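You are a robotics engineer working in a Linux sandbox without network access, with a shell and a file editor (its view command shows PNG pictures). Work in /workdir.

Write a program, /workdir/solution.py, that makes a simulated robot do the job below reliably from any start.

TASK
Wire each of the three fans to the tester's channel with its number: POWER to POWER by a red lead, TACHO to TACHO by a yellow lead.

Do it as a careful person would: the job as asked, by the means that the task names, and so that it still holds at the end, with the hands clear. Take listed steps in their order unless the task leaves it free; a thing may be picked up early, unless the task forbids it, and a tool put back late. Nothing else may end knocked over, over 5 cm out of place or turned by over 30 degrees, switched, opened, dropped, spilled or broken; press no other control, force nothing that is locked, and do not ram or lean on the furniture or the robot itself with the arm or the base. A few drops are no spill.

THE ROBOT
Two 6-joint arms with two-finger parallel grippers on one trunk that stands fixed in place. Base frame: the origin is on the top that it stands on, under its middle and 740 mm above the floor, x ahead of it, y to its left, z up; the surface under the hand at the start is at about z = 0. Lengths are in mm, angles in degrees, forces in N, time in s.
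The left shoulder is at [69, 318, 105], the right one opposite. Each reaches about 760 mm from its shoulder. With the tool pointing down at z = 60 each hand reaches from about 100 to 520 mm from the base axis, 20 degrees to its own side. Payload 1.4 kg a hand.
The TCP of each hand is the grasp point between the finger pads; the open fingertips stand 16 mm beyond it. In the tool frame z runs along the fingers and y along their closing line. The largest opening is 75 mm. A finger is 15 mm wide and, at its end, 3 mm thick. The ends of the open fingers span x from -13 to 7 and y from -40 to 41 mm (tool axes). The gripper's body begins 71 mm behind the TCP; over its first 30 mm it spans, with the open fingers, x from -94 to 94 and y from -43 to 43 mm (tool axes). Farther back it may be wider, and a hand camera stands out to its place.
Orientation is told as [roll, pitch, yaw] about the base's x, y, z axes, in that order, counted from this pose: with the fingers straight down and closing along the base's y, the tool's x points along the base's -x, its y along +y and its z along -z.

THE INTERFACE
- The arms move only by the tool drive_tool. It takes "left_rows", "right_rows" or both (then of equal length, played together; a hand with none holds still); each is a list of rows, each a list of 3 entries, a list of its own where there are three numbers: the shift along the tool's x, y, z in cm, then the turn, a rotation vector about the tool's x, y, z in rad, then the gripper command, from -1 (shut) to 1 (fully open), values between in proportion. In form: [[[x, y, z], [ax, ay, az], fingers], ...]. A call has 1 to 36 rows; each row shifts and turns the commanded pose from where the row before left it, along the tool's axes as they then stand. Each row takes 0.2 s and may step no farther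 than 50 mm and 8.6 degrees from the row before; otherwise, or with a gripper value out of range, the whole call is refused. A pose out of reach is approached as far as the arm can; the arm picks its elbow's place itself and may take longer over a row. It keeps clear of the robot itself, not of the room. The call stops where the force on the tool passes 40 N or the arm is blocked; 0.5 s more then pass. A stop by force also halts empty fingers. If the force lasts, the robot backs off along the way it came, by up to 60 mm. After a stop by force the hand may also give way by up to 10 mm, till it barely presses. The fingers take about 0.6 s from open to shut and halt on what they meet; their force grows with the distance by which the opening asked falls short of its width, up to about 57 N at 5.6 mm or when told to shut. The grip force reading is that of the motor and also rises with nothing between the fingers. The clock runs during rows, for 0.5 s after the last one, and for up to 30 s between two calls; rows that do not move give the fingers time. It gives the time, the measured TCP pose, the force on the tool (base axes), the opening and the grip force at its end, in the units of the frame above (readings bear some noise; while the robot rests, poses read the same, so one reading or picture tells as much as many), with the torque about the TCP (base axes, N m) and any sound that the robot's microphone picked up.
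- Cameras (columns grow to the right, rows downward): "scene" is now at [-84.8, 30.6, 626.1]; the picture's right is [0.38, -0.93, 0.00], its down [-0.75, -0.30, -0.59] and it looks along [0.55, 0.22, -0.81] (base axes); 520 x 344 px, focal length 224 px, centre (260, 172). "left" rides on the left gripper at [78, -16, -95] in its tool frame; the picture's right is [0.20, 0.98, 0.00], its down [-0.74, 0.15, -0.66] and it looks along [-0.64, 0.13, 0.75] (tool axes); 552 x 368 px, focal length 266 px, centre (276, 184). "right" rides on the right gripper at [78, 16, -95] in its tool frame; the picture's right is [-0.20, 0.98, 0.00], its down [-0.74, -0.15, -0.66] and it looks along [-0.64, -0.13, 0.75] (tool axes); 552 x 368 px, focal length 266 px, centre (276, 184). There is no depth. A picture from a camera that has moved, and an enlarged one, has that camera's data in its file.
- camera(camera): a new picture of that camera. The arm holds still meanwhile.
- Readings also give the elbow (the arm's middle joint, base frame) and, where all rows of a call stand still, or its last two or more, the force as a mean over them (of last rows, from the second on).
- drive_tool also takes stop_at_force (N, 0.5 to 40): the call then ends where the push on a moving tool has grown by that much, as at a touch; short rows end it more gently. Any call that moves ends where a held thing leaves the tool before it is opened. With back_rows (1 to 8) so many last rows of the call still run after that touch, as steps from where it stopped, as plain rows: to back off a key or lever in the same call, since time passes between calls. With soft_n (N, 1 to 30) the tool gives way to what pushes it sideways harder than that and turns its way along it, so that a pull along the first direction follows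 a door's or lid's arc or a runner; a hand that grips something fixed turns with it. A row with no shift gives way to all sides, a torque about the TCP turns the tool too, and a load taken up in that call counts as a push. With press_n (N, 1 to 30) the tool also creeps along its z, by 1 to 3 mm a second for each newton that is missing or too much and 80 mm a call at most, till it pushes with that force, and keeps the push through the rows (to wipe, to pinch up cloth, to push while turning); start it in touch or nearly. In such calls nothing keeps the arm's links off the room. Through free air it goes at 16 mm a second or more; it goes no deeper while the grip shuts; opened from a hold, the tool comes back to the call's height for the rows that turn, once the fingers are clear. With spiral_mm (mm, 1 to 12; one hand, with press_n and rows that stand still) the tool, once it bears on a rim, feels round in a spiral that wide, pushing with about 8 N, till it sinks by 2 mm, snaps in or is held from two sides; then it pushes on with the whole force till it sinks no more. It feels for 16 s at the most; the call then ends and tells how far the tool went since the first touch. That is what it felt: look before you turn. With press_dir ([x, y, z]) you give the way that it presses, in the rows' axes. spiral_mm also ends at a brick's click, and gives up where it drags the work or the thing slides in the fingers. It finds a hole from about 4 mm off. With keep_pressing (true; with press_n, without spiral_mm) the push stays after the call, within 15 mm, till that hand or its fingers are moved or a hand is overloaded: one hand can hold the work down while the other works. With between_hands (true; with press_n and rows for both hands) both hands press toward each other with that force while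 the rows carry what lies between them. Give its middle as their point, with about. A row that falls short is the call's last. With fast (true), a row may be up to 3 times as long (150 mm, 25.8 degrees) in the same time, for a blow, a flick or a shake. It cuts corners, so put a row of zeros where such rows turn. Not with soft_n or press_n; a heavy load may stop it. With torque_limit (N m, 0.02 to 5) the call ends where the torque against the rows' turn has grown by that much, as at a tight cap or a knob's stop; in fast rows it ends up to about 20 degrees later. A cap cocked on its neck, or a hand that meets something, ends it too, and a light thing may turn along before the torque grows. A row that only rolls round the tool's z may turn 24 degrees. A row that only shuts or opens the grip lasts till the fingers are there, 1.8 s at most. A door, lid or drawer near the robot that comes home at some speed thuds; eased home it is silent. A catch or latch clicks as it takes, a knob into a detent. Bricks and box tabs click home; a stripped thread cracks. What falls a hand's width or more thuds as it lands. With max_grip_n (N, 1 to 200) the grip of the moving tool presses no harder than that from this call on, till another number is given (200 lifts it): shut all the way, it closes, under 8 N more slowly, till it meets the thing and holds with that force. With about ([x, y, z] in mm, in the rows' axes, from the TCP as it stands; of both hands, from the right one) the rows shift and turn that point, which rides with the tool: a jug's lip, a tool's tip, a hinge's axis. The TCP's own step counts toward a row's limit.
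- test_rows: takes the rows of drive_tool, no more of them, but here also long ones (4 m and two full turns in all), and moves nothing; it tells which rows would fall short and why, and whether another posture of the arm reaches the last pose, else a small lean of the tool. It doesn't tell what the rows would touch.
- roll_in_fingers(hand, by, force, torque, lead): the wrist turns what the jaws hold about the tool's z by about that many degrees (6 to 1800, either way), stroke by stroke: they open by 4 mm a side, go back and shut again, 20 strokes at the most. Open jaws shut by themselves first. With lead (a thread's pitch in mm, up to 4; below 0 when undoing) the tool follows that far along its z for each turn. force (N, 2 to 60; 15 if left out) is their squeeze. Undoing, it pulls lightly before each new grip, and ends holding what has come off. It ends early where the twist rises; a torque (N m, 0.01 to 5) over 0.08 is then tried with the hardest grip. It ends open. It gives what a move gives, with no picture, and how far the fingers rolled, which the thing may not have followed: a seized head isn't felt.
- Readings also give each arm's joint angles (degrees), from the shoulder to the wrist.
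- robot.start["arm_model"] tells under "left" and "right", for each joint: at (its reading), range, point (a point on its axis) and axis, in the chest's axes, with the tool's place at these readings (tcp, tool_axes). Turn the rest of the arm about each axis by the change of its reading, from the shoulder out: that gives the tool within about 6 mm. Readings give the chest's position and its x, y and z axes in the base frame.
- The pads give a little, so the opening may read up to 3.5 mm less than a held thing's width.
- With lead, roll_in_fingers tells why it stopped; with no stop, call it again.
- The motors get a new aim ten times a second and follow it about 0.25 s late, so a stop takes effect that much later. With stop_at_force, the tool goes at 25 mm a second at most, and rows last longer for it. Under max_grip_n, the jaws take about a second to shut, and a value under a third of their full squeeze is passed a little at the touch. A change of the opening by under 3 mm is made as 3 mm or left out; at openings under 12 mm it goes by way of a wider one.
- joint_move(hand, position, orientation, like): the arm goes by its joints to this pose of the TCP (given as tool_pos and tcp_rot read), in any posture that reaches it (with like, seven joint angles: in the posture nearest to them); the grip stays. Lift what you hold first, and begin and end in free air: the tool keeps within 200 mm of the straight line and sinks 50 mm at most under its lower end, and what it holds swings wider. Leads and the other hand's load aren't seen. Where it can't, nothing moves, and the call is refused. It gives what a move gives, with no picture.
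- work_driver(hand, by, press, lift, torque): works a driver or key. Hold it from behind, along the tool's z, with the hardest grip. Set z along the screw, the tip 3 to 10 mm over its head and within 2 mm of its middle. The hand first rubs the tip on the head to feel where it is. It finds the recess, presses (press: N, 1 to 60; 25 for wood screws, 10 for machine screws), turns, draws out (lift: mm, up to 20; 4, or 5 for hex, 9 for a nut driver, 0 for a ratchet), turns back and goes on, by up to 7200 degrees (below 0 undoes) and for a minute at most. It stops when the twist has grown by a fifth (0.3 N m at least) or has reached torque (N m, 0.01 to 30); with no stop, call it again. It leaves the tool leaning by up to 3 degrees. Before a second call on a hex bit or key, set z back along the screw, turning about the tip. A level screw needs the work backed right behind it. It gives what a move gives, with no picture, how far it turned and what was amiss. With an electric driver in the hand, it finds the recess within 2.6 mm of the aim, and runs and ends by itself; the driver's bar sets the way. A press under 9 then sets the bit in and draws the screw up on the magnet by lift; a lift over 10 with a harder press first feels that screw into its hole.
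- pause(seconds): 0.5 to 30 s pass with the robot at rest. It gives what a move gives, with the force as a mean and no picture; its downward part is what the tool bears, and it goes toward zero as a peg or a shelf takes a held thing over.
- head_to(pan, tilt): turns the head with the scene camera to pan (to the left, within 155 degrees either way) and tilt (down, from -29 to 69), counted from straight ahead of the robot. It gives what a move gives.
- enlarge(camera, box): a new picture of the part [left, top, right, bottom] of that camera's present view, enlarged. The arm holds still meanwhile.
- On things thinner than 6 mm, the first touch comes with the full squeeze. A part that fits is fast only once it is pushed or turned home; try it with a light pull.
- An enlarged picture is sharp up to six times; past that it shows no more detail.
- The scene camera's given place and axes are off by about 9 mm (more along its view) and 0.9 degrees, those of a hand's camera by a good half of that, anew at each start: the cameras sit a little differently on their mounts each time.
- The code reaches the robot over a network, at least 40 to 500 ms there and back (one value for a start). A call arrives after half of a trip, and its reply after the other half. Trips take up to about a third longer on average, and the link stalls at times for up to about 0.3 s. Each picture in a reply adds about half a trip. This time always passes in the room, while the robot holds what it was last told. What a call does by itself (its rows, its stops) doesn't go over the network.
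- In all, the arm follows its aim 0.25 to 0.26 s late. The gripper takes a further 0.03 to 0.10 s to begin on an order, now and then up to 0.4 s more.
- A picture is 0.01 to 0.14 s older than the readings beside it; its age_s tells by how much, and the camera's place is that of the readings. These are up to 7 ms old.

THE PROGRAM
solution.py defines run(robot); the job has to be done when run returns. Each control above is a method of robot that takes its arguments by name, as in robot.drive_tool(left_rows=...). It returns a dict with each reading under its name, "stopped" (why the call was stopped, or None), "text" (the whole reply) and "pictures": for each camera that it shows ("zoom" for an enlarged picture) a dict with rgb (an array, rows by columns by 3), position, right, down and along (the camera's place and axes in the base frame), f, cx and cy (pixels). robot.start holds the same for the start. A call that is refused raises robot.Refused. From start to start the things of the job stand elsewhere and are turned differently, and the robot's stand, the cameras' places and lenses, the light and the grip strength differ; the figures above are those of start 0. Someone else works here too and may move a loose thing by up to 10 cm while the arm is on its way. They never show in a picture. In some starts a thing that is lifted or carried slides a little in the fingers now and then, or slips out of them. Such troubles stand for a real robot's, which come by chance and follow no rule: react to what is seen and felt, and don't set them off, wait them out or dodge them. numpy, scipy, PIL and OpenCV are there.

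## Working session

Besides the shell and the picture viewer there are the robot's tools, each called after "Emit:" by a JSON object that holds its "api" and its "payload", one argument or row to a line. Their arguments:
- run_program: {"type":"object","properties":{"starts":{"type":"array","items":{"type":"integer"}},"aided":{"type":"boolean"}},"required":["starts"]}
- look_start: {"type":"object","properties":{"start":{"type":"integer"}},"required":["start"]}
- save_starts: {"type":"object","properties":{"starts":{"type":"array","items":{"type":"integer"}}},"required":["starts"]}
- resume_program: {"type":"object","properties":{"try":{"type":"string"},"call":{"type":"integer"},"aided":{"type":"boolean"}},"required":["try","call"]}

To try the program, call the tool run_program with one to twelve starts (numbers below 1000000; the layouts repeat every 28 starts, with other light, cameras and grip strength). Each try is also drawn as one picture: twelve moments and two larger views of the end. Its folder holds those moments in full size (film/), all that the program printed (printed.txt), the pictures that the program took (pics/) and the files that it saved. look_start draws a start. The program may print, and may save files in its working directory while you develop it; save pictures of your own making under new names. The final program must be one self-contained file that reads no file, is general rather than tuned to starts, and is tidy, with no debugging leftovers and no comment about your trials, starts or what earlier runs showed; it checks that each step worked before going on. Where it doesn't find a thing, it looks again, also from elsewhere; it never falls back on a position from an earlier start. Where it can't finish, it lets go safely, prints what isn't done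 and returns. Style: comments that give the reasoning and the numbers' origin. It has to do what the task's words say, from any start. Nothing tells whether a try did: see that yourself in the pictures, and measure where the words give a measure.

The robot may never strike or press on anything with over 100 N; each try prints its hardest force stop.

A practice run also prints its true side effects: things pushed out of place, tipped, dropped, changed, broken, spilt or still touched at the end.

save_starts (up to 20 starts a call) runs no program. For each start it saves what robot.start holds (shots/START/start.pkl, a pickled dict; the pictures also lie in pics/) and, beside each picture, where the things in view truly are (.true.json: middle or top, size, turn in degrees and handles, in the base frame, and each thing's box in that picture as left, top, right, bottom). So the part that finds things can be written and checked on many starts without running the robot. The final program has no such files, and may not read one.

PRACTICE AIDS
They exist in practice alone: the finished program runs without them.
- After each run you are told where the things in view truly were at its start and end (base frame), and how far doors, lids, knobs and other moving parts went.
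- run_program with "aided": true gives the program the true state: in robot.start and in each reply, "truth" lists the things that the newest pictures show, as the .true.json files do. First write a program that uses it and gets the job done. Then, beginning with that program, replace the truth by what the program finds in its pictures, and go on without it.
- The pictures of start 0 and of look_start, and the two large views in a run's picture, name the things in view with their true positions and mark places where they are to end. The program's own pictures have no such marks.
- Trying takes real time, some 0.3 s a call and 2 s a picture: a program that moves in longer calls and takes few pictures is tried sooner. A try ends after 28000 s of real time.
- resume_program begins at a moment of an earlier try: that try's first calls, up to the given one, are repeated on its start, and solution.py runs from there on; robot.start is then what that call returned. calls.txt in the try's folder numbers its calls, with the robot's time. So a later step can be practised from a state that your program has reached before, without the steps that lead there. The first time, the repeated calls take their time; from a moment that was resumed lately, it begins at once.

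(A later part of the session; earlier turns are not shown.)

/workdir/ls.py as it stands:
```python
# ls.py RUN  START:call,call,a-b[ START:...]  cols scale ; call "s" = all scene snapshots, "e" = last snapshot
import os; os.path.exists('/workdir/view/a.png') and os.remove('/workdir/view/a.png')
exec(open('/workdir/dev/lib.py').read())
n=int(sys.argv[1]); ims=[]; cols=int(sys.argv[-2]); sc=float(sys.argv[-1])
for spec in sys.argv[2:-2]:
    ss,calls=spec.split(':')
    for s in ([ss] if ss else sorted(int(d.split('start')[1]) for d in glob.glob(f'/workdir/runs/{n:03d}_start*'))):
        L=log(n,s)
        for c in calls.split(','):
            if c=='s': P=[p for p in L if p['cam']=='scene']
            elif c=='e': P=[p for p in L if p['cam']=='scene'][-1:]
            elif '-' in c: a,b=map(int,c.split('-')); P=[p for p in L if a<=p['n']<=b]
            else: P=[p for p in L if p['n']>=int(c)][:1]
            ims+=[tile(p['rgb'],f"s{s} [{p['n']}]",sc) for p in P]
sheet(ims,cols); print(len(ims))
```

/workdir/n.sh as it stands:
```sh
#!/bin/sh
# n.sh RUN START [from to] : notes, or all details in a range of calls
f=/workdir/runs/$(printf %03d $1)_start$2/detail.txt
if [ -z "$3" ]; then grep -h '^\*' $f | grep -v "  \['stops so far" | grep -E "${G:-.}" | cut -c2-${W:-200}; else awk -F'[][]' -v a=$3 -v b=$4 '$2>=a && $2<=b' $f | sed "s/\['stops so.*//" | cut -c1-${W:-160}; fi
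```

Emit:
{"api": "run_program", "payload": {
  "starts": [4,9]
}}

```text
start 4: the program ran to its end; ended at 1031 s after 474 calls; force stops 0; side effects: none; picture: runs/036_start4/film.png
truly, at the start (base frame, mm): red test lead middle [127.0, 548.0, 3.0]; red plug middle [90.0, 451.0, 7.0], turned -87.0 degrees; red plug middle [138.0, 445.0, 7.0], turned -86.0 degrees; red test lead middle [303.0, -116.0, 3.0]; red plug middle [282.0, -15.0, 7.0], turned -88.0 degrees; red plug middle [330.0, -17.0, 7.0], turned -75.0 degrees; red test lead middle [465.0, 561.0, 3.0]; yellow test lead middle [157.0, -106.0, 3.0]; yellow plug middle [131.0, -4.0, 7.0], turned -87.0 degrees; yellow plug middle [179.0, -3.0, 7.0], turned -95.0 degrees; yellow test lead middle [354.0, 652.0, 3.0]; yellow plug middle [294.0, 565.0, 7.0], turned -106.0 degrees; yellow test lead middle [469.0, -102.0, 3.0]; yellow plug middle [490.0, 2.0, 7.0], turned -113.0 degrees; yellow plug middle [533.0, -18.0, 7.0], turned -120.0 degrees; yellow run-in bench bin middle [655.0, -340.0, 50.0], turned -93.0 degrees
truly, at the end (base frame, mm): red test lead middle [343.0, 365.0, 60.0]; red plug middle [367.0, 271.0, 59.0], turned -180.0 degrees; red plug middle [289.0, 427.0, 7.0], turned 118.0 degrees; red test lead middle [303.0, -116.0, 3.0]; red plug middle [282.0, -15.0, 7.0], turned -88.0 degrees; red plug middle [330.0, -17.0, 7.0], turned -75.0 degrees; red test lead middle [465.0, 561.0, 3.0]; yellow test lead middle [157.0, -106.0, 3.0]; yellow plug middle [131.0, -4.0, 7.0], turned -87.0 degrees; yellow plug middle [179.0, -3.0, 7.0], turned -95.0 degrees; yellow test lead middle [354.0, 652.0, 3.0]; yellow plug middle [294.0, 565.0, 7.0], turned -106.0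 degrees; yellow plug middle [339.0, 548.0, 7.0], turned -121.0 degrees; yellow test lead middle [469.0, -102.0, 3.0]; yellow plug middle [490.0, 2.0, 7.0], turned -113.0 degrees; yellow plug middle [533.0, -18.0, 7.0], turned -120.0 degrees
, 'red') 12.9
*[247] draw out to [ 15. 243.   7.] 120 51
*[269] insert ('fan', 2, 'red') yaw 0 tip [ 0.   0.  -1.7] 0.3 0 -> [ 0.2  0.  -9.8] True
*[281] survey 2 [r(315,247,7)@-56q100, r(275,219,7)@-56q100, r(72,176,8)@56q100, y(67,321,10)@-111q100, y(112,304,9)@-111q98]
*[283] grasp r(71,176,8)@55q86 yaw 59 tilt/lean [ 19. -10.] cost 85
*[292] lay r(50,215,7)@-30q0 pitch -69 cost 44
*[295] lay r(140,245,7)@-60q0 pitch -69 cost 50
*[297] lay r(20,215,7)@-30q0 pitch -69 cost 54
*[305] TROUBLE the red plug isn't where it was seen
*[305] EXC 
*[318] drive l t683.0 [135.  25. 112.] yaw -0 tilt 20 F[0.0, 1.1, -2.3] w13.1   ['heard=pop']
*[318] unplugged ('fan', 2, 'red') 13.1
*[318] draw out to [ 15. 243.   7.] 120 51
*[338] insert ('fan', 2, 'red') yaw 0 tip [ 0.  -0.  -0.5] 0.2 0 -> [ 0.1 -0.  -9.8] True
*[346] survey 2 [r(275,219,7)@-56q100, r(315,246,6)@-56q100, r(63,181,7)@57q85, y(68,321,8)@-112q100, y(112,303,8)@-112q100]
*[348] TROUBLE the red plug isn't where it was seen
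*[348] EXC 
*[356] survey 2 [r(315,247,6)@-56q100, r(276,219,6)@-55q98, r(63,181,8)@56q100]
*[359] TROUBLE the red plug isn't where it was seen
*[359] EXC 
*[371] drive l t804.4 [135.  24. 112.] yaw 0 tilt 19 F[0.2, 0.4, -1.7] w13.1   ['heard=pop']
*[371] unplugged ('fan', 2, 'red') 13.1
*[371] draw out to [ 15. 243.   7.] 120 51
*[389] insert ('fan', 2, 'red') yaw 0 tip [ 0.1  0.1 -1.4] 0.1 0 -> [ 0.2  0.1 -9.9] True
*[398] survey 2 [r(276,219,6)@-57q100, r(315,247,7)@-55q98, r(63,183,8)@61q100]
*[401] grasp r(58,174,20)@62/s6r-4q61 yaw 61 tilt/lean [14.  4.] cost 78
*[403] TROUBLE the red plug isn't where it was seen
*[403] EXC 
*[411] survey 2 [r(276,219,7)@-56q96, r(315,247,7)@-56q98, r(63,183,8)@61q100]
*[414] grasp r(57,172,22)@63/s7r-5q56 yaw 61 tilt/lean [13.  5.] cost 79
*[416] TROUBLE the red plug isn't where it was seen
*[416] EXC 
*[428] drive l t927.2 [136.  25. 112.] yaw -0 tilt 20 F[0.8, 0.3, -2.2] w12.9   ['heard=pop']
*[428] unplugged ('fan', 2, 'red') 12.9
*[428] draw out to [ 15. 243.   7.] 120 51
*[444] insert ('fan', 2, 'red') yaw 0 tip [ 0.1  0.1 -0.4] 0.2 0 -> [ 0.2  0.1 -9.8] True
*[452] survey 2 [r(276,219,7)@-57q100, r(316,247,6)@-55q98, r(61,183,8)@61q100]
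*[455] grasp r(57,175,20)@63/s6r-5q57 yaw 61 tilt/lean [14.  5.] cost 78
*[457] TROUBLE the red plug isn't where it was seen
*[457] EXC 
*[465] survey 2 [r(316,247,6)@-57q98, r(276,219,6)@-57q100, r(61,183,8)@61q100]
*[468] TROUBLE the red plug isn't where it was seen
*[468] EXC 
*[474] inspect 1 f2r[0.4]

start 9: the program ran to its end; ended at 571 s after 300 calls; force stops 0; side effects: none; picture: runs/036_start9/film.png
truly, at the start (base frame, mm): red test lead middle [108.0, 33.0, 3.0]; red plug middle [132.0, -67.0, 7.0], turned -58.0 degrees; red plug middle [175.0, -46.0, 7.0], turned -48.0 degrees; red test lead middle [573.0, -458.0, 3.0]; red plug middle [528.0, -367.0, 7.0], turned -58.0 degrees; red plug middle [574.0, -353.0, 7.0], turned 85.0 degrees; red test lead middle [339.0, 168.0, 3.0]; red plug middle [422.0, 106.0, 7.0], turned -13.0 degrees; red plug middle [441.0, 151.0, 7.0], turned -12.0 degrees; yellow test lead middle [562.0, -562.0, 3.0]; yellow plug middle [474.0, -503.0, 7.0], turned -34.0 degrees; yellow plug middle [509.0, -472.0, 7.0], turned -43.0 degrees; yellow test lead middle [94.0, 80.0, 4.0]; yellow plug middle [180.0, 22.0, 7.0], turned -5.0 degrees; yellow plug middle [201.0, 64.0, 7.0], turned 63.0 degrees; yellow test lead middle [667.0, -365.0, 3.0]
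truly, at the end (base frame, mm): red test lead middle [352.0, -145.0, 74.0]; red plug middle [322.0, -214.0, 61.0], turned 45.0 degrees; red plug middle [421.0, -115.0, 60.0], turned -135.0 degrees; red plug middle [574.0, -353.0, 7.0], turned 85.0 degrees; red test lead middle [339.0, 168.0, 3.0]; red plug middle [422.0, 106.0, 7.0], turned -13.0 degrees; red plug middle [441.0, 151.0, 7.0], turned -12.0 degrees; yellow test lead middle [562.0, -562.0, 3.0]; yellow plug middle [474.0, -503.0, 7.0], turned -34.0 degrees; yellow plug middle [509.0, -472.0, 7.0], turned -43.0 degrees; yellow test lead middle [110.0, 110.0, 16.0]; yellow plug middle [183.0, 40.0, 8.0], turned 43.0 degrees; yellow plug middle [205.0, 70.0, 7.0], turned 64.0 degrees; yellow test lead middle [667.0, -365.0, 3.0]; yellow plug middle [587.0, -297.0, 7.0], turned 126.0 degrees; yellow plug middle [625.0, -269.0, 7.0], turned 126.0 degrees
*[18] survey 3 [r(342,200,7)@-69q94, r(14,250,8)@-109q100, r(-32,265,8)@-105q100, y(64,296,9)@-66q100, y(108,311,10)@-64q100, r(299,182,6)@-66q70]
*[20] grasp r(12,249,10)@-108q99 yaw 73 tilt/lean [-19.   1.] cost 17
*[29] draw out to [ 15. 243.   7.] 120 51
*[61] insert ('fan', 2, 'red') yaw 0 tip [ 0.1 -0.2 -2.5] 0.9 0 -> [  2.4  -0.2 -11.7] True
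*[71] survey 2 [r(342,200,7)@-68q89, r(297,183,7)@-67q81, r(71,221,8)@140q100, r(79,-248,9)@58q100, y(80,307,8)@-95q91, y(116,311,9)@-70q93]
*[73] grasp r(71,224,17)@144/s28r-0q92 yaw -36 tilt/lean [ 0. -0.] cost 16
*[112] insert ('tester', 2, 'red') yaw 0 tip [ 0.1  0.5 -1.5] 0.1 0 -> [ 0.1  0.5 -8.2] True
*[115] wired
*[119] inspect 1 f2r[-0.8]
*[128] drive r t239.1 [135.  25. 112.] yaw 0 tilt 20 F[-0.4, 0.5, -1.0] w13.2   ['heard=pop']
*[128] unplugged ('fan', 2, 'red') 13.2
*[128] hang free
*[150] insert ('fan', 2, 'red') yaw 30 tip [-0.2 -0.1 -0.1] 0.2 0 -> [-0.1 -0.1 -9.5] True
*[152] repaired
*[162] drive r t304.6 [ -5.  25. 115.] yaw -0 tilt 20 F[-1.0, 0.3, -1.9] w13.2   ['heard=pop']
*[162] unplugged ('tester', 2, 'red') 13.2
*[162] hang free
*[164] lay r(50,215,7)@-105q0 pitch 22 cost 43
*[179] drive r t347.6 [135.  23. 111.] yaw 30 tilt 19 F[-0.5, 0.5, -1.1] w12.9   ['heard=pop']
*[179] unplugged ('fan', 2, 'red') 12.9
*[179] draw out to [ 15. 243.   7.] 120 51
*[199] insert ('fan', 2, 'red') yaw 0 tip [ 0.9  0.1 -2.1] 0.3 0 -> [  1.3  -0.  -10.5] True
*[201] True
*[208] survey 2 [r(297,183,6)@-66q77, r(341,201,7)@-69q98, r(40,-228,6)@81q85, r(77,155,9)@66q100, r(79,-249,9)@-122q93, y(80,307,8)@-94q92, y(116,311
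*[210] grasp r(78,154,10)@67q100 yaw -101 tilt/lean [-10.   0.] cost 62
*[262] insert ('tester', 2, 'red') yaw 0 tip [ 0.3  0.2 -1.5] 0.3 0 -> [ 0.4  0.2 -8.2] True
*[300] inspect 10 f2r[-0.4] t2r[]
```

```bash
cd /workdir; W=150 ./n.sh 36 4 | grep -v EXC | head -32; W=140 ./n.sh 36 4 346 349;  grep -c 'joint' runs/036_start4/detail.txt; grep proud runs/036_start9/detail.txt | tail -12; python3 ls.py 36 4:348,349,401,403 9:262,268,272,276 4 0.7
```

```text
[17] survey 2 [r(275,219,8)@-56q100, r(315,247,8)@-56q100, r(-136,206,8)@-97q100, r(-89,201,7)@-97q100, y(67,323,9)@-112q100, y(112,306,10)@-111q100]
[19] grasp r(-139,206,9)@-97q100 yaw 84 tilt/lean [-27.   1.] cost 15
[28] draw out to [ 15. 243.   7.] 120 51
[47] push y 140.0 p0 62 tilt -4 [ 2.  3. -0.] [ 28. -10.  -6.] -> [-2.  0. 31.] 16
[61] insert ('fan', 2, 'red') yaw 0 tip [ 0.9 -0.4 -0.6] 0.1 0 -> [  0.6   0.1 -10. ] True
[71] survey 2 [r(314,246,7)@-56q100, r(275,219,6)@-55q100, r(41,218,7)@134q100, y(112,304,9)@-112q100]
[74] grasp r(39,216,10)@132/s20r-1q92 yaw -48 tilt/lean [-0. -1.] cost 20
[99] push y 140.0 p0 71 tilt -7 [ 3.  4. -0.] [ 41. -12. -10.] -> [-3.  0. 26.] 14
[111] insert ('tester', 2, 'red') yaw 10 tip [ 0.4  0.1 -0.7] 0.1 0 -> [  0.6   0.1 -10.2] True
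[114] wired
[118] inspect 1 f2r[0.1]
[127] drive l t272.6 [135.  25. 116.] yaw -0 tilt 20 F[0.7, -0.1, -0.5] w13.1   ['heard=pop']
[127] unplugged ('fan', 2, 'red') 13.1
[127] hang free
[143] insert ('fan', 2, 'red') yaw 20 tip [-0.1 -0.1 -1.3] 0.2 0 -> [-0.1 -0.1 -9.4] True
[145] repaired
[155] drive l t323.3 [ -7.  25. 117.] yaw 10 tilt 20 F[0.6, -0.2, -1.2] w13.1   ['heard=pop']
[155] unplugged ('tester', 2, 'red') 13.1
[155] hang free
[157] lay r(50,215,7)@-105q0 pitch 20 cost 43
[172] drive l t367.3 [135.  25. 114.] yaw 20 tilt 19 F[0.0, -0.5, -0.4] w12.9   ['heard=pop']
[172] unplugged ('fan', 2, 'red') 12.9
[172] draw out to [ 15. 243.   7.] 120 51
[197] insert ('fan', 2, 'red') yaw 0 tip [-0.1 -0.  -0.4] 0.6 0 -> [-0.   0.1 -9.7] True
[199] True
[207] survey 2 [r(275,219,7)@-55q100, r(315,246,7)@-56q100, r(76,184,7)@45q100, y(112,304,10)@-111q100]
[210] TROUBLE the red plug isn't where it was seen
[219] survey 2 [r(276,219,7)@-56q100, r(315,247,7)@-55q100, r(76,184,8)@45q100]
[222] grasp r(77,188,8)@46q70 yaw 50 tilt/lean [28. -9.] cost 86
[231] lay r(50,215,7)@-30q0 pitch -62 cost 44
[233] lay r(140,245,7)@-60q0 pitch -62 cost 51
[247] drive l t529.1 [136.  26. 113.] yaw 0 tilt 20 F[-0.1, -0.7, -1.8] w12.9   ['heard=pop']
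[346] orient 249
*[346] survey 2 [r(275,219,7)@-56q100, r(315,246,6)@-56q100, r(63,181,7)@57q85, y(68,321,8)@-112q100, y(112,303,8)@-112q100]
[347] drive l t752.7 [ 52. 164.  59.] yaw 57 tilt 20 F[-0.9, 0.0, 0.8] w40.0   
[348] relocate r(49,159,28)@60/s12r-5q37
[348] relocate r(51,162,26)@59/s11r-5q38
*[348] TROUBLE the red plug isn't where it was seen
*[348] EXC 
8
[119] proud ('fan', 2, 'red') -0.8 0.99
[269] proud ('fan', 2, 'red') -0.4 1.0
[270] proud ('tester', 2, 'red') 1.3 0.63
[273] proud ('tester', 2, 'red') 5.5 0.5
[276] proud ('tester', 2, 'red') 6.6 0.46
[279] proud ('tester', 2, 'red') 7.0 0.56
[283] proud ('tester', 2, 'red') 5.1 0.48
[286] proud ('tester', 2, 'red') 0.6 0.63
[290] proud ('tester', 2, 'red') 1.9 0.59
[293] proud ('tester', 2, 'red') 5.9 0.29
[296] proud ('tester', 2, 'red') 5.8 0.35
[300] proud ('tester', 2, 'red') 5.9 0.39
8
```

View /workdir/view/a.png

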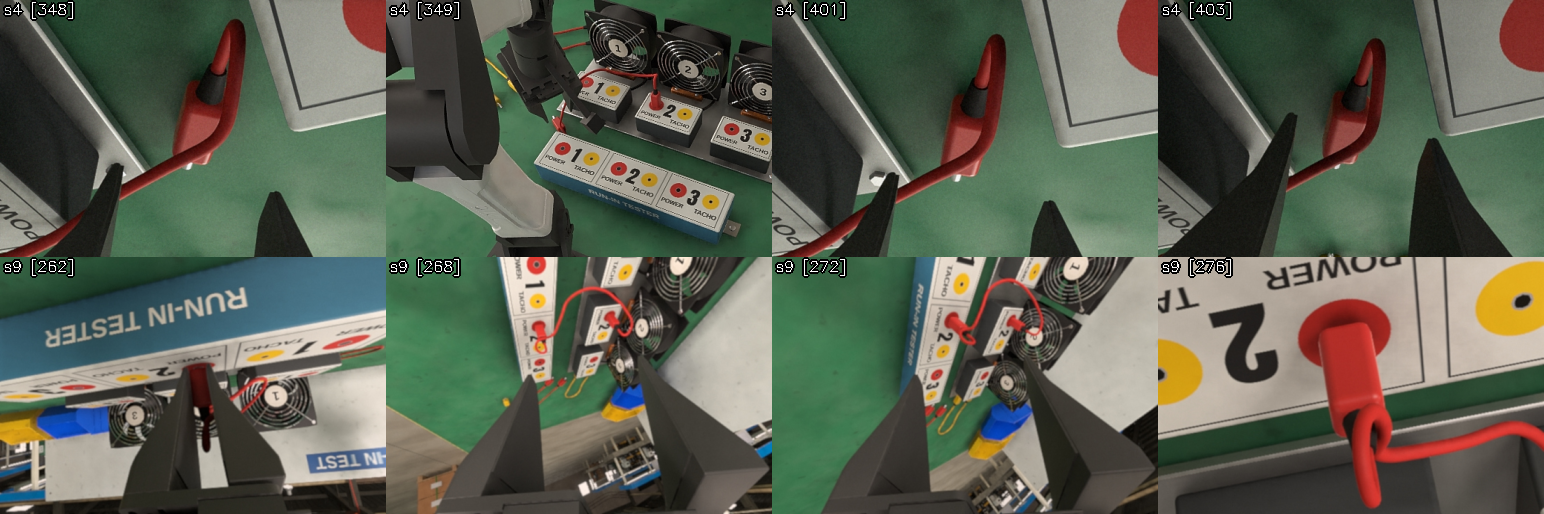

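```bash
cd /workdir; ls; cd dev; ls; wc -l p*.py; cat mk.sh; cat e21.py; cat spy.py
```

```text
dev
ls.py
n.sh
pics
runs
sheet.py
shots
solution.py
start0
stats.py
topdown_truth.py
view
e20.py
e21.py
e22.py
e23.py
e30.py
e31.py
e_res.py
ed.py
kin.py
lib.py
mk.sh
mkres.py
names.py
old
p0_head.py
p1_vision.py
p2_arm.py
p3_look.py
p4_skills.py
p5_job.py
snaps.py
spy.py
stations.pkl
t_kin.py
   77 p0_head.py
  407 p1_vision.py
  332 p2_arm.py
  153 p3_look.py
  408 p4_skills.py
  260 p5_job.py
 1637 total
#!/bin/sh
cd /workdir/dev; cat p[0-9]_*.py spy.py $1 > ../solution.py
def run(robot):
    global SPY
    import traceback
    SPY=Spy(robot); np.set_printoptions(suppress=True); t=_time.process_time(); job=None
    try:
        job=Job(SPY); job.do(); snapshot(job.arm,[60,0,30],650); job.active.fold()
    except Trouble as e: note('GAVE UP',e); print('GAVE UP',e)
    except KeyboardInterrupt: print('TIME')
    except Exception as e: note('CRASH',traceback.format_exc()); print('CRASH',repr(e))
    finally:
        SPY.save(); print('seated',job and len(job.rig.seated),'troubles',sum('TROUBLE' in l for l in SPY.lines),'cpu',round(_time.process_time()-t))


import pickle as _pickle, time as _time
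LIMIT=2800
class Spy:
    "development only: logs calls and pictures"
    def __init__(s,robot):
        s._r=robot; s.start=robot.start; s.Refused=robot.Refused; s.log=[]; s.n=0; s.last=robot.start; s.lines=[]; s.rig=None
    def __getattr__(s,name):
        f=getattr(s._r,name)
        def call(**kw):
            if s.rig and s.last['clock']>LIMIT: raise KeyboardInterrupt
            o=f(**kw); s.n+=1
            for k,p in (o.get('pictures') or {}).items():
                jpg=cv2.imencode('.jpg',p['rgb'][...,::-1],[cv2.IMWRITE_JPEG_QUALITY,98,cv2.IMWRITE_JPEG_SAMPLING_FACTOR,cv2.IMWRITE_JPEG_SAMPLING_FACTOR_444])[1]; p={a:b for a,b in p.items() if a!='rgb'}; p.update(jpg=jpg,cam=kw.get('camera',k),truth=o.get('truth'),n=s.n,r={k:v for k,v in s.last.items() if k not in('pictures','text','arm_model','truth')})
                s.log.append(p)
            if 'left_tool_pos' in o:
                s.last=o
                h='right' if 'right_rows' in kw or kw.get('hand')=='right' else 'left'
                extra=[l for l in o['text'].split('\n') if l.split(':')[0] not in o and l.strip() and not l.startswith('stop')]+[f'{k}={o[k]}' for k in o if k not in s.start and k!='truth' and 'allow' not in k and not k.startswith('stop') and 'mean' not in k]
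                where=''
                if s.rig and s.rig.station: 
                    a=s.rig.arms[h]; s.rig.reply=o; H=a.here; where=f'{H.p.round(0)} yaw {heading(-H.R[:,0]):.0f} tilt {np.degrees(np.arcsin(-H.R[2,0])):.0f}'
                odd='press_n' not in kw and (extra or o['stopped'])
                (note if odd else detail)(f'{name[:5]} {h[0]} t{o["clock"]} {where} F{o[h+"_wrist_force"]} w{o[h+"_width"]}',{k:v for k,v in kw.items() if 'rows' not in k and k!='press_dir'} or '',(o['stopped'] or '')[:110],extra or '')
            return o
        return call
    def save(s):
        _pickle.dump(s.log,open('log.pkl','wb')); open('detail.txt','w').write('\n'.join(s.lines))
def detail(*a):
    SPY.lines.append(' '.join(map(str,[f'[{SPY.n}]',*[round(float(x),1) if isinstance(x,(float,np.floating)) and abs(x)>2 else x for x in a]])))
def note(*a,end=None,start=None):
    if end is not None: SPY.pending=a; return
    if start is not None: a=SPY.pending+a
    detail(*a); SPY.lines[-1]='*'+SPY.lines[-1]
def _keep(arm,view): SPY.log[-1].update(pose=(view.pose.p,view.pose.R),station=(arm.station().p,arm.station().R),mount=(arm.mount.p,arm.mount.R),seated=dict(arm.rig.seated),held=arm.held and (arm.held.p,arm.held.R),errors=arm.errors)
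_look,_orient=Arm.look,Arm.orient
def _l(arm,*a): v=_look(arm,*a); _keep(arm,v); return v
def _o(arm,*a): v=_orient(arm,*a); _keep(arm,v[0]); detail('orient',v[1]); return v
Arm.look,Arm.orient=_l,_o
def snapshot(arm,point=None,span=250):
    "scene zoom"
    p=SPY.start['pictures']['scene']; lens=View(p,picture_pose(p))
    arm.rig.picture('scene',lens,arm.station()(arm.here.p if point is None else point),span)
_insert=insert
def insert(arm,jack,*a):
    ok=_insert(arm,jack,*a)
    if not ok or jack[0]=='tester': snapshot(arm,[60,JACKS[jack][1]*.7,30],650)
    return ok
_init=Rig.__init__
def _i(rig,robot): _init(rig,robot); SPY.rig=rig
Rig.__init__=_i
```

```bash
cd /workdir/dev; cat p5_job.py
```

```text
def unlike_a_lead(a, b):
    """0 for two plugs that lie side by side as those of a lead that nobody has touched."""
    return abs(np.linalg.norm(a.p - b.p) - 48) / 5 + np.linalg.norm(a.axis - b.axis) * 6 + abs((a.p - b.p) @ a.axis) / 5


def pair_up(plugs, limit=8):
    pairs = []
    for a, b in sorted(itertools.combinations(plugs, 2), key=lambda pair: unlike_a_lead(*pair)):
        if a.colour == b.colour and unlike_a_lead(a, b) < limit and not any(a in pair or b in pair for pair in pairs):
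            pairs.append((a, b))
    return pairs


def recognise(leads, plugs):
    """Which of the plugs belong to these leads? Returns the ends of each as they lie now, and the plugs left over."""
    def change(old, new):
        return 7 if new is None else np.linalg.norm(old.p - new.p) / 10 + 2 * np.linalg.norm(old.axis - new.axis)

    def cost(ends, now):
        shoved = sum(map(change, ends, now))
        moved = 3 + unlike_a_lead(*now) + shoved / 10 if len(now) == 2 and None not in now else np.inf
        return min(shoved, moved)

    found, rest = [], list(plugs)
    for lead in leads:
        candidates = [plug for plug in rest if plug.colour == lead.colour and np.linalg.norm(plug.p - lead.ends[0].p) < 200]
        now = min(itertools.permutations(candidates + [None] * 2, len(lead.ends)), key=lambda now: cost(lead.ends, now))
        found.append([new or old for old, new in zip(lead.ends, now)])
        rest = [plug for plug in rest if plug not in now]
    return found, rest


class Lead:
    def __init__(self, channel, colour):
        self.channel, self.colour = channel, colour
        self.jacks = [(row, channel, colour) for row in ("fan", "tester")]
        self.side = np.sign(JACKS[self.jacks[0]][1])
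        self.ends, self.last_seen = [], []


class Job:
    def __init__(self, robot):
        self.rig = Rig(robot)
        self.leads = [Lead(channel, colour) for channel in (1, 2, 3) for colour in PIN]
        self.waiting = []
        self.unseen = []
        self.arm = self.active = None

    def begin(self):
        rig = self.rig
        picture = rig.robot.start["pictures"]["scene"]
        for arm in rig.arms.values():
            arm.through([arm.joints - [0, 15, 0, 0, 0, 0]])
        for pan in (0, 35, -35, 70, -70, None):
            score, rig.station = find_station(View(picture, picture_pose(picture)))
            if score > 6:
                break
            if pan is None:
                raise Trouble("can't find the tester and the fans")
            rig.call("head_to", pan=pan, tilt=55)
            picture = rig.call("camera", camera="scene")["pictures"]["scene"]
        self.arm, self.active = sorted(rig.arms.values(), key=lambda arm: np.linalg.norm(arm.base))

    def use(self, arm):
        if self.active is not arm:
            self.active.fold()
            self.active = arm
        if not arm.sightings:
            arm.calibrate()
            tried = []
            while not arm.sightings:
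                if len(tried) == 4:
                    raise Trouble("the hand's camera can't make out the jacks")
                arm.travel(viewpoint(arm, np.array(list(JACKS.values())) + 10 * Z, np.ones(len(JACKS)), tried=tried)[0])
                tried.append(arm.orient(45)[0].pose.p)

    def empty(self, lead):
        return [jack for jack in lead.jacks if jack not in self.rig.seated or jack in self.rig.proud]

    def anchor(self, lead):
        return next((JACKS[jack] for jack in lead.jacks if jack in self.rig.seated), None)

    @property
    def spares(self):
        return [plug for lead in self.waiting for plug in lead.ends]

    def share_out(self, side):
        """Find the leads on one side of the station, and give each its channel."""
        untouched = sorted((lead for lead in self.leads if len(self.empty(lead)) == 2), key=lambda lead: side * lead.channel)
        if not untouched:
            return
        points = places((-150, 110), (400, 400)) * [1, side, 1]
        own = lambda plugs: [plug for plug in plugs if plug.p[1] * side > 0]
        plugs = own(survey(self.arm, points, 1.0 * (points[:, 2] < 10), PIN,
                           lambda plugs, views: views >= 2 and len(pair_up(own(plugs))) >= min(len(untouched), 3)))
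        stock = pair_up(plugs, 30)
        stock += [(plug,) for plug in plugs if plug.quality > 0.8 and not any(plug in pair for pair in stock)]
        for colour in PIN:
            found = sorted((ends for ends in stock if ends[0].colour == colour), key=lambda ends: -ends[0].p[0])
            for lead, ends in zip((lead for lead in untouched if lead.colour == colour), found):
                lead.ends, lead.side = list(ends), np.sign(2 - lead.channel) or side
                self.waiting.append(lead)
        self.waiting.sort(key=lambda lead: abs(JACKS[lead.jacks[0]][1]))

    def find_loose(self, lead):
        """The loose plugs of the lead in work: those of its colour that no waiting lead accounts for."""
        anchor, side = self.anchor(lead), lead.side
        centre = np.array([100, side * 260]) if anchor is None else anchor[:2]
        points = places((-220, -420), (420, 420))
        weights = 0.01 + ((np.linalg.norm(points[:, :2] - centre, axis=1) < 330)
                          * np.where(points[:, 1] * side > 60, 1, 0.1) * np.where(points[:, 2] < 20, 1, 0.3))
        for plug in lead.last_seen:
            weights += 20 * (np.linalg.norm(points - plug.p, axis=1) < 50)

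        def loose(plugs):
            rest = [plug for plug in recognise(self.waiting, plugs)[1] if plug.colour == lead.colour]
            twins = [] if anchor is None else sum(pair_up(rest, 5), ())
            return [plug for plug in rest if plug not in twins and np.linalg.norm(plug.p[:2] - centre) < 370 and plug.p[1] * side > -170]

        least = 2 if any(other.colour == lead.colour for other in self.waiting) else 1
        plugs = survey(self.arm, points, weights, [lead.colour], lambda plugs, views: views >= least and loose(plugs))
        found = loose(plugs)
        for other, ends in zip(self.waiting, recognise(self.waiting, plugs)[0]):
            other.ends = ends
        if not found:
            raise Trouble(f"can't find a loose end of the {lead.colour} lead")
        if anchor is None:
            return found
        return [min(found, key=lambda plug: np.linalg.norm(plug.p - [30, side * 260, 0]) / 500 - plug.quality)]

    def easiest(self, ends):
        costs = [plan_grasp(self.arm, plug, self.spares + [end for end in ends if end is not plug])[0] + plug.p[0] / 50 for plug in ends]
        return ends[int(np.argmin(costs))], min(costs)

    def tow(self, lead, ends):
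        plans = {arm: plan_tow(arm, ends) for arm in self.rig.arms.values()}
        arm = min(plans, key=lambda arm: plans[arm][0] + 15 * (arm is not self.arm))
        _, point, axes = plans[arm]
        note("tow", arm.side, [round(min(p[0], 999)) for p in plans.values()])
        if point is None:
            return False
        self.use(arm)
        take_cord(arm, lead.colour, point, axes)
        lead.last_seen = []
        draw_out(arm, self.arm, lead.jacks[0], lead.side, self.spares)
        put_down(arm, lead.side)
        self.use(self.arm)
        return True

    def take(self, lead, another_way):
        """Get one of the lead's plugs into the hand."""
        arm, ends, lead.ends = self.arm, lead.ends, []
        plugged = sorted((jack for jack in lead.jacks if jack in self.rig.seated), key=lambda jack: jack not in self.rig.proud)
        if not plugged or not (another_way or plugged[0] in self.rig.proud):
            lead.last_seen = ends = ends or self.find_loose(lead)
            plug, cost = self.easiest(ends)
            if not plugged and (cost > 85 or another_way) and self.tow(lead, ends):
                lead.last_seen = ends = self.find_loose(lead)
                plug, cost = self.easiest(ends)
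            if not plugged or cost < np.inf:
                pick(arm, plug, self.spares + [end for end in ends if end is not plug])
                lead.last_seen = []
                if not plugged:
                    self.hang_free(lead)
                return
        unplug(arm, plugged[0])
        self.hang_free(lead)
        if another_way and len(plugged) == 2:
            lay_down(arm, lead.colour, lead.side, self.anchor(lead), self.spares)
            unplug(arm, plugged[1])
            self.hang_free(lead)

    def hang_free(self, lead):
        arm, anchor = self.arm, self.anchor(lead)
        if anchor is None:
            draw_out(arm, arm, lead.jacks[0], lead.side, self.spares)
        else:
            note("hang free")
            arm.travel(aloft(arm, anchor, 330), 0.6)
        measure_hold(arm, lead.colour, 3)

    def seat(self, lead):
        """Put the held plug into the lead's next jack, or lay it down for a better grip. Returns whether it is home."""
        arm, jack = self.arm, self.empty(lead)[0]
        for attempt, sidestep in enumerate((0, 0, -20, 20)):
            for _ in range(2):
                if UPRIGHT < pitch_of(arm.held) < 110:
                    stand_up(arm, lead.colour, lead.side)
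            yaw = plan_insertion(arm, jack)
            if yaw is None:
                lead.ends = [lay_down(arm, lead.colour, lead.side, self.anchor(lead), self.spares)]
                return False
            if insert(arm, jack, yaw, sidestep * lead.side):
                return jack not in self.empty(lead)
            if not measure_hold(arm, lead.colour, 15) or attempt == 1:
                self.hang_free(lead)
        raise Trouble(f"the plug doesn't go into {name_of(jack)}")

    def let_go(self, lead):
        arm = self.active
        with contextlib.suppress(*SETBACKS):
            if arm.holds(1):
                arm.grip(0, force=30)
            arm.travel(arm.here.shifted(30 * Z), 0.5)
            if arm.held and arm.holds(9):
                lead.ends = [lay_down(arm, lead.colour, lead.side, self.anchor(lead), self.spares)]
        with contextlib.suppress(*SETBACKS):
            if arm.holds(1):
                put_down(arm, lead.side)
        arm.held = None
        arm.grip(PICK_OPENING)

    def wire(self, lead):
        failures = 0
        for _ in range(14):
            if not self.empty(lead) or failures == 7:
                break
            try:
                self.use(self.arm)
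                self.take(lead, another_way=failures % 3 == 2)
                failures = 0 if self.seat(lead) else failures + 1
            except SETBACKS as trouble:
                note("TROUBLE", trouble)
                note("EXC", "" if isinstance(trouble, Trouble) else __import__("traceback").format_exc())
                print(f"{lead.colour} lead {lead.channel}: {trouble}")
                snapshot(self.active, [60, lead.side * 130, 30], 650)
                failures += 1
                self.let_go(lead)
            if self.rig.sounds.count("pop") > self.rig.pops_explained:
                self.check()

    def check(self):
        self.use(self.arm)
        self.rig.pops_explained = self.rig.sounds.count("pop")
        self.unseen = verify(self.arm, list(self.rig.seated))

    def work_on(self, side):
        self.use(self.arm)
        self.waiting = []
        self.share_out(side)
        while self.waiting:
            self.wire(self.waiting.pop(0))
        for lead in self.leads:
            if self.anchor(lead) is not None:
                self.wire(lead)

    def do(self):
        self.begin()
        for _ in range(3):
            for side in (1, -1):
                try:
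                    self.work_on(side)
                except SETBACKS as trouble:
                    note("TROUBLE outside", trouble)
                    print(trouble)
            self.check()
            if not any(map(self.empty, self.leads)):
                break
```

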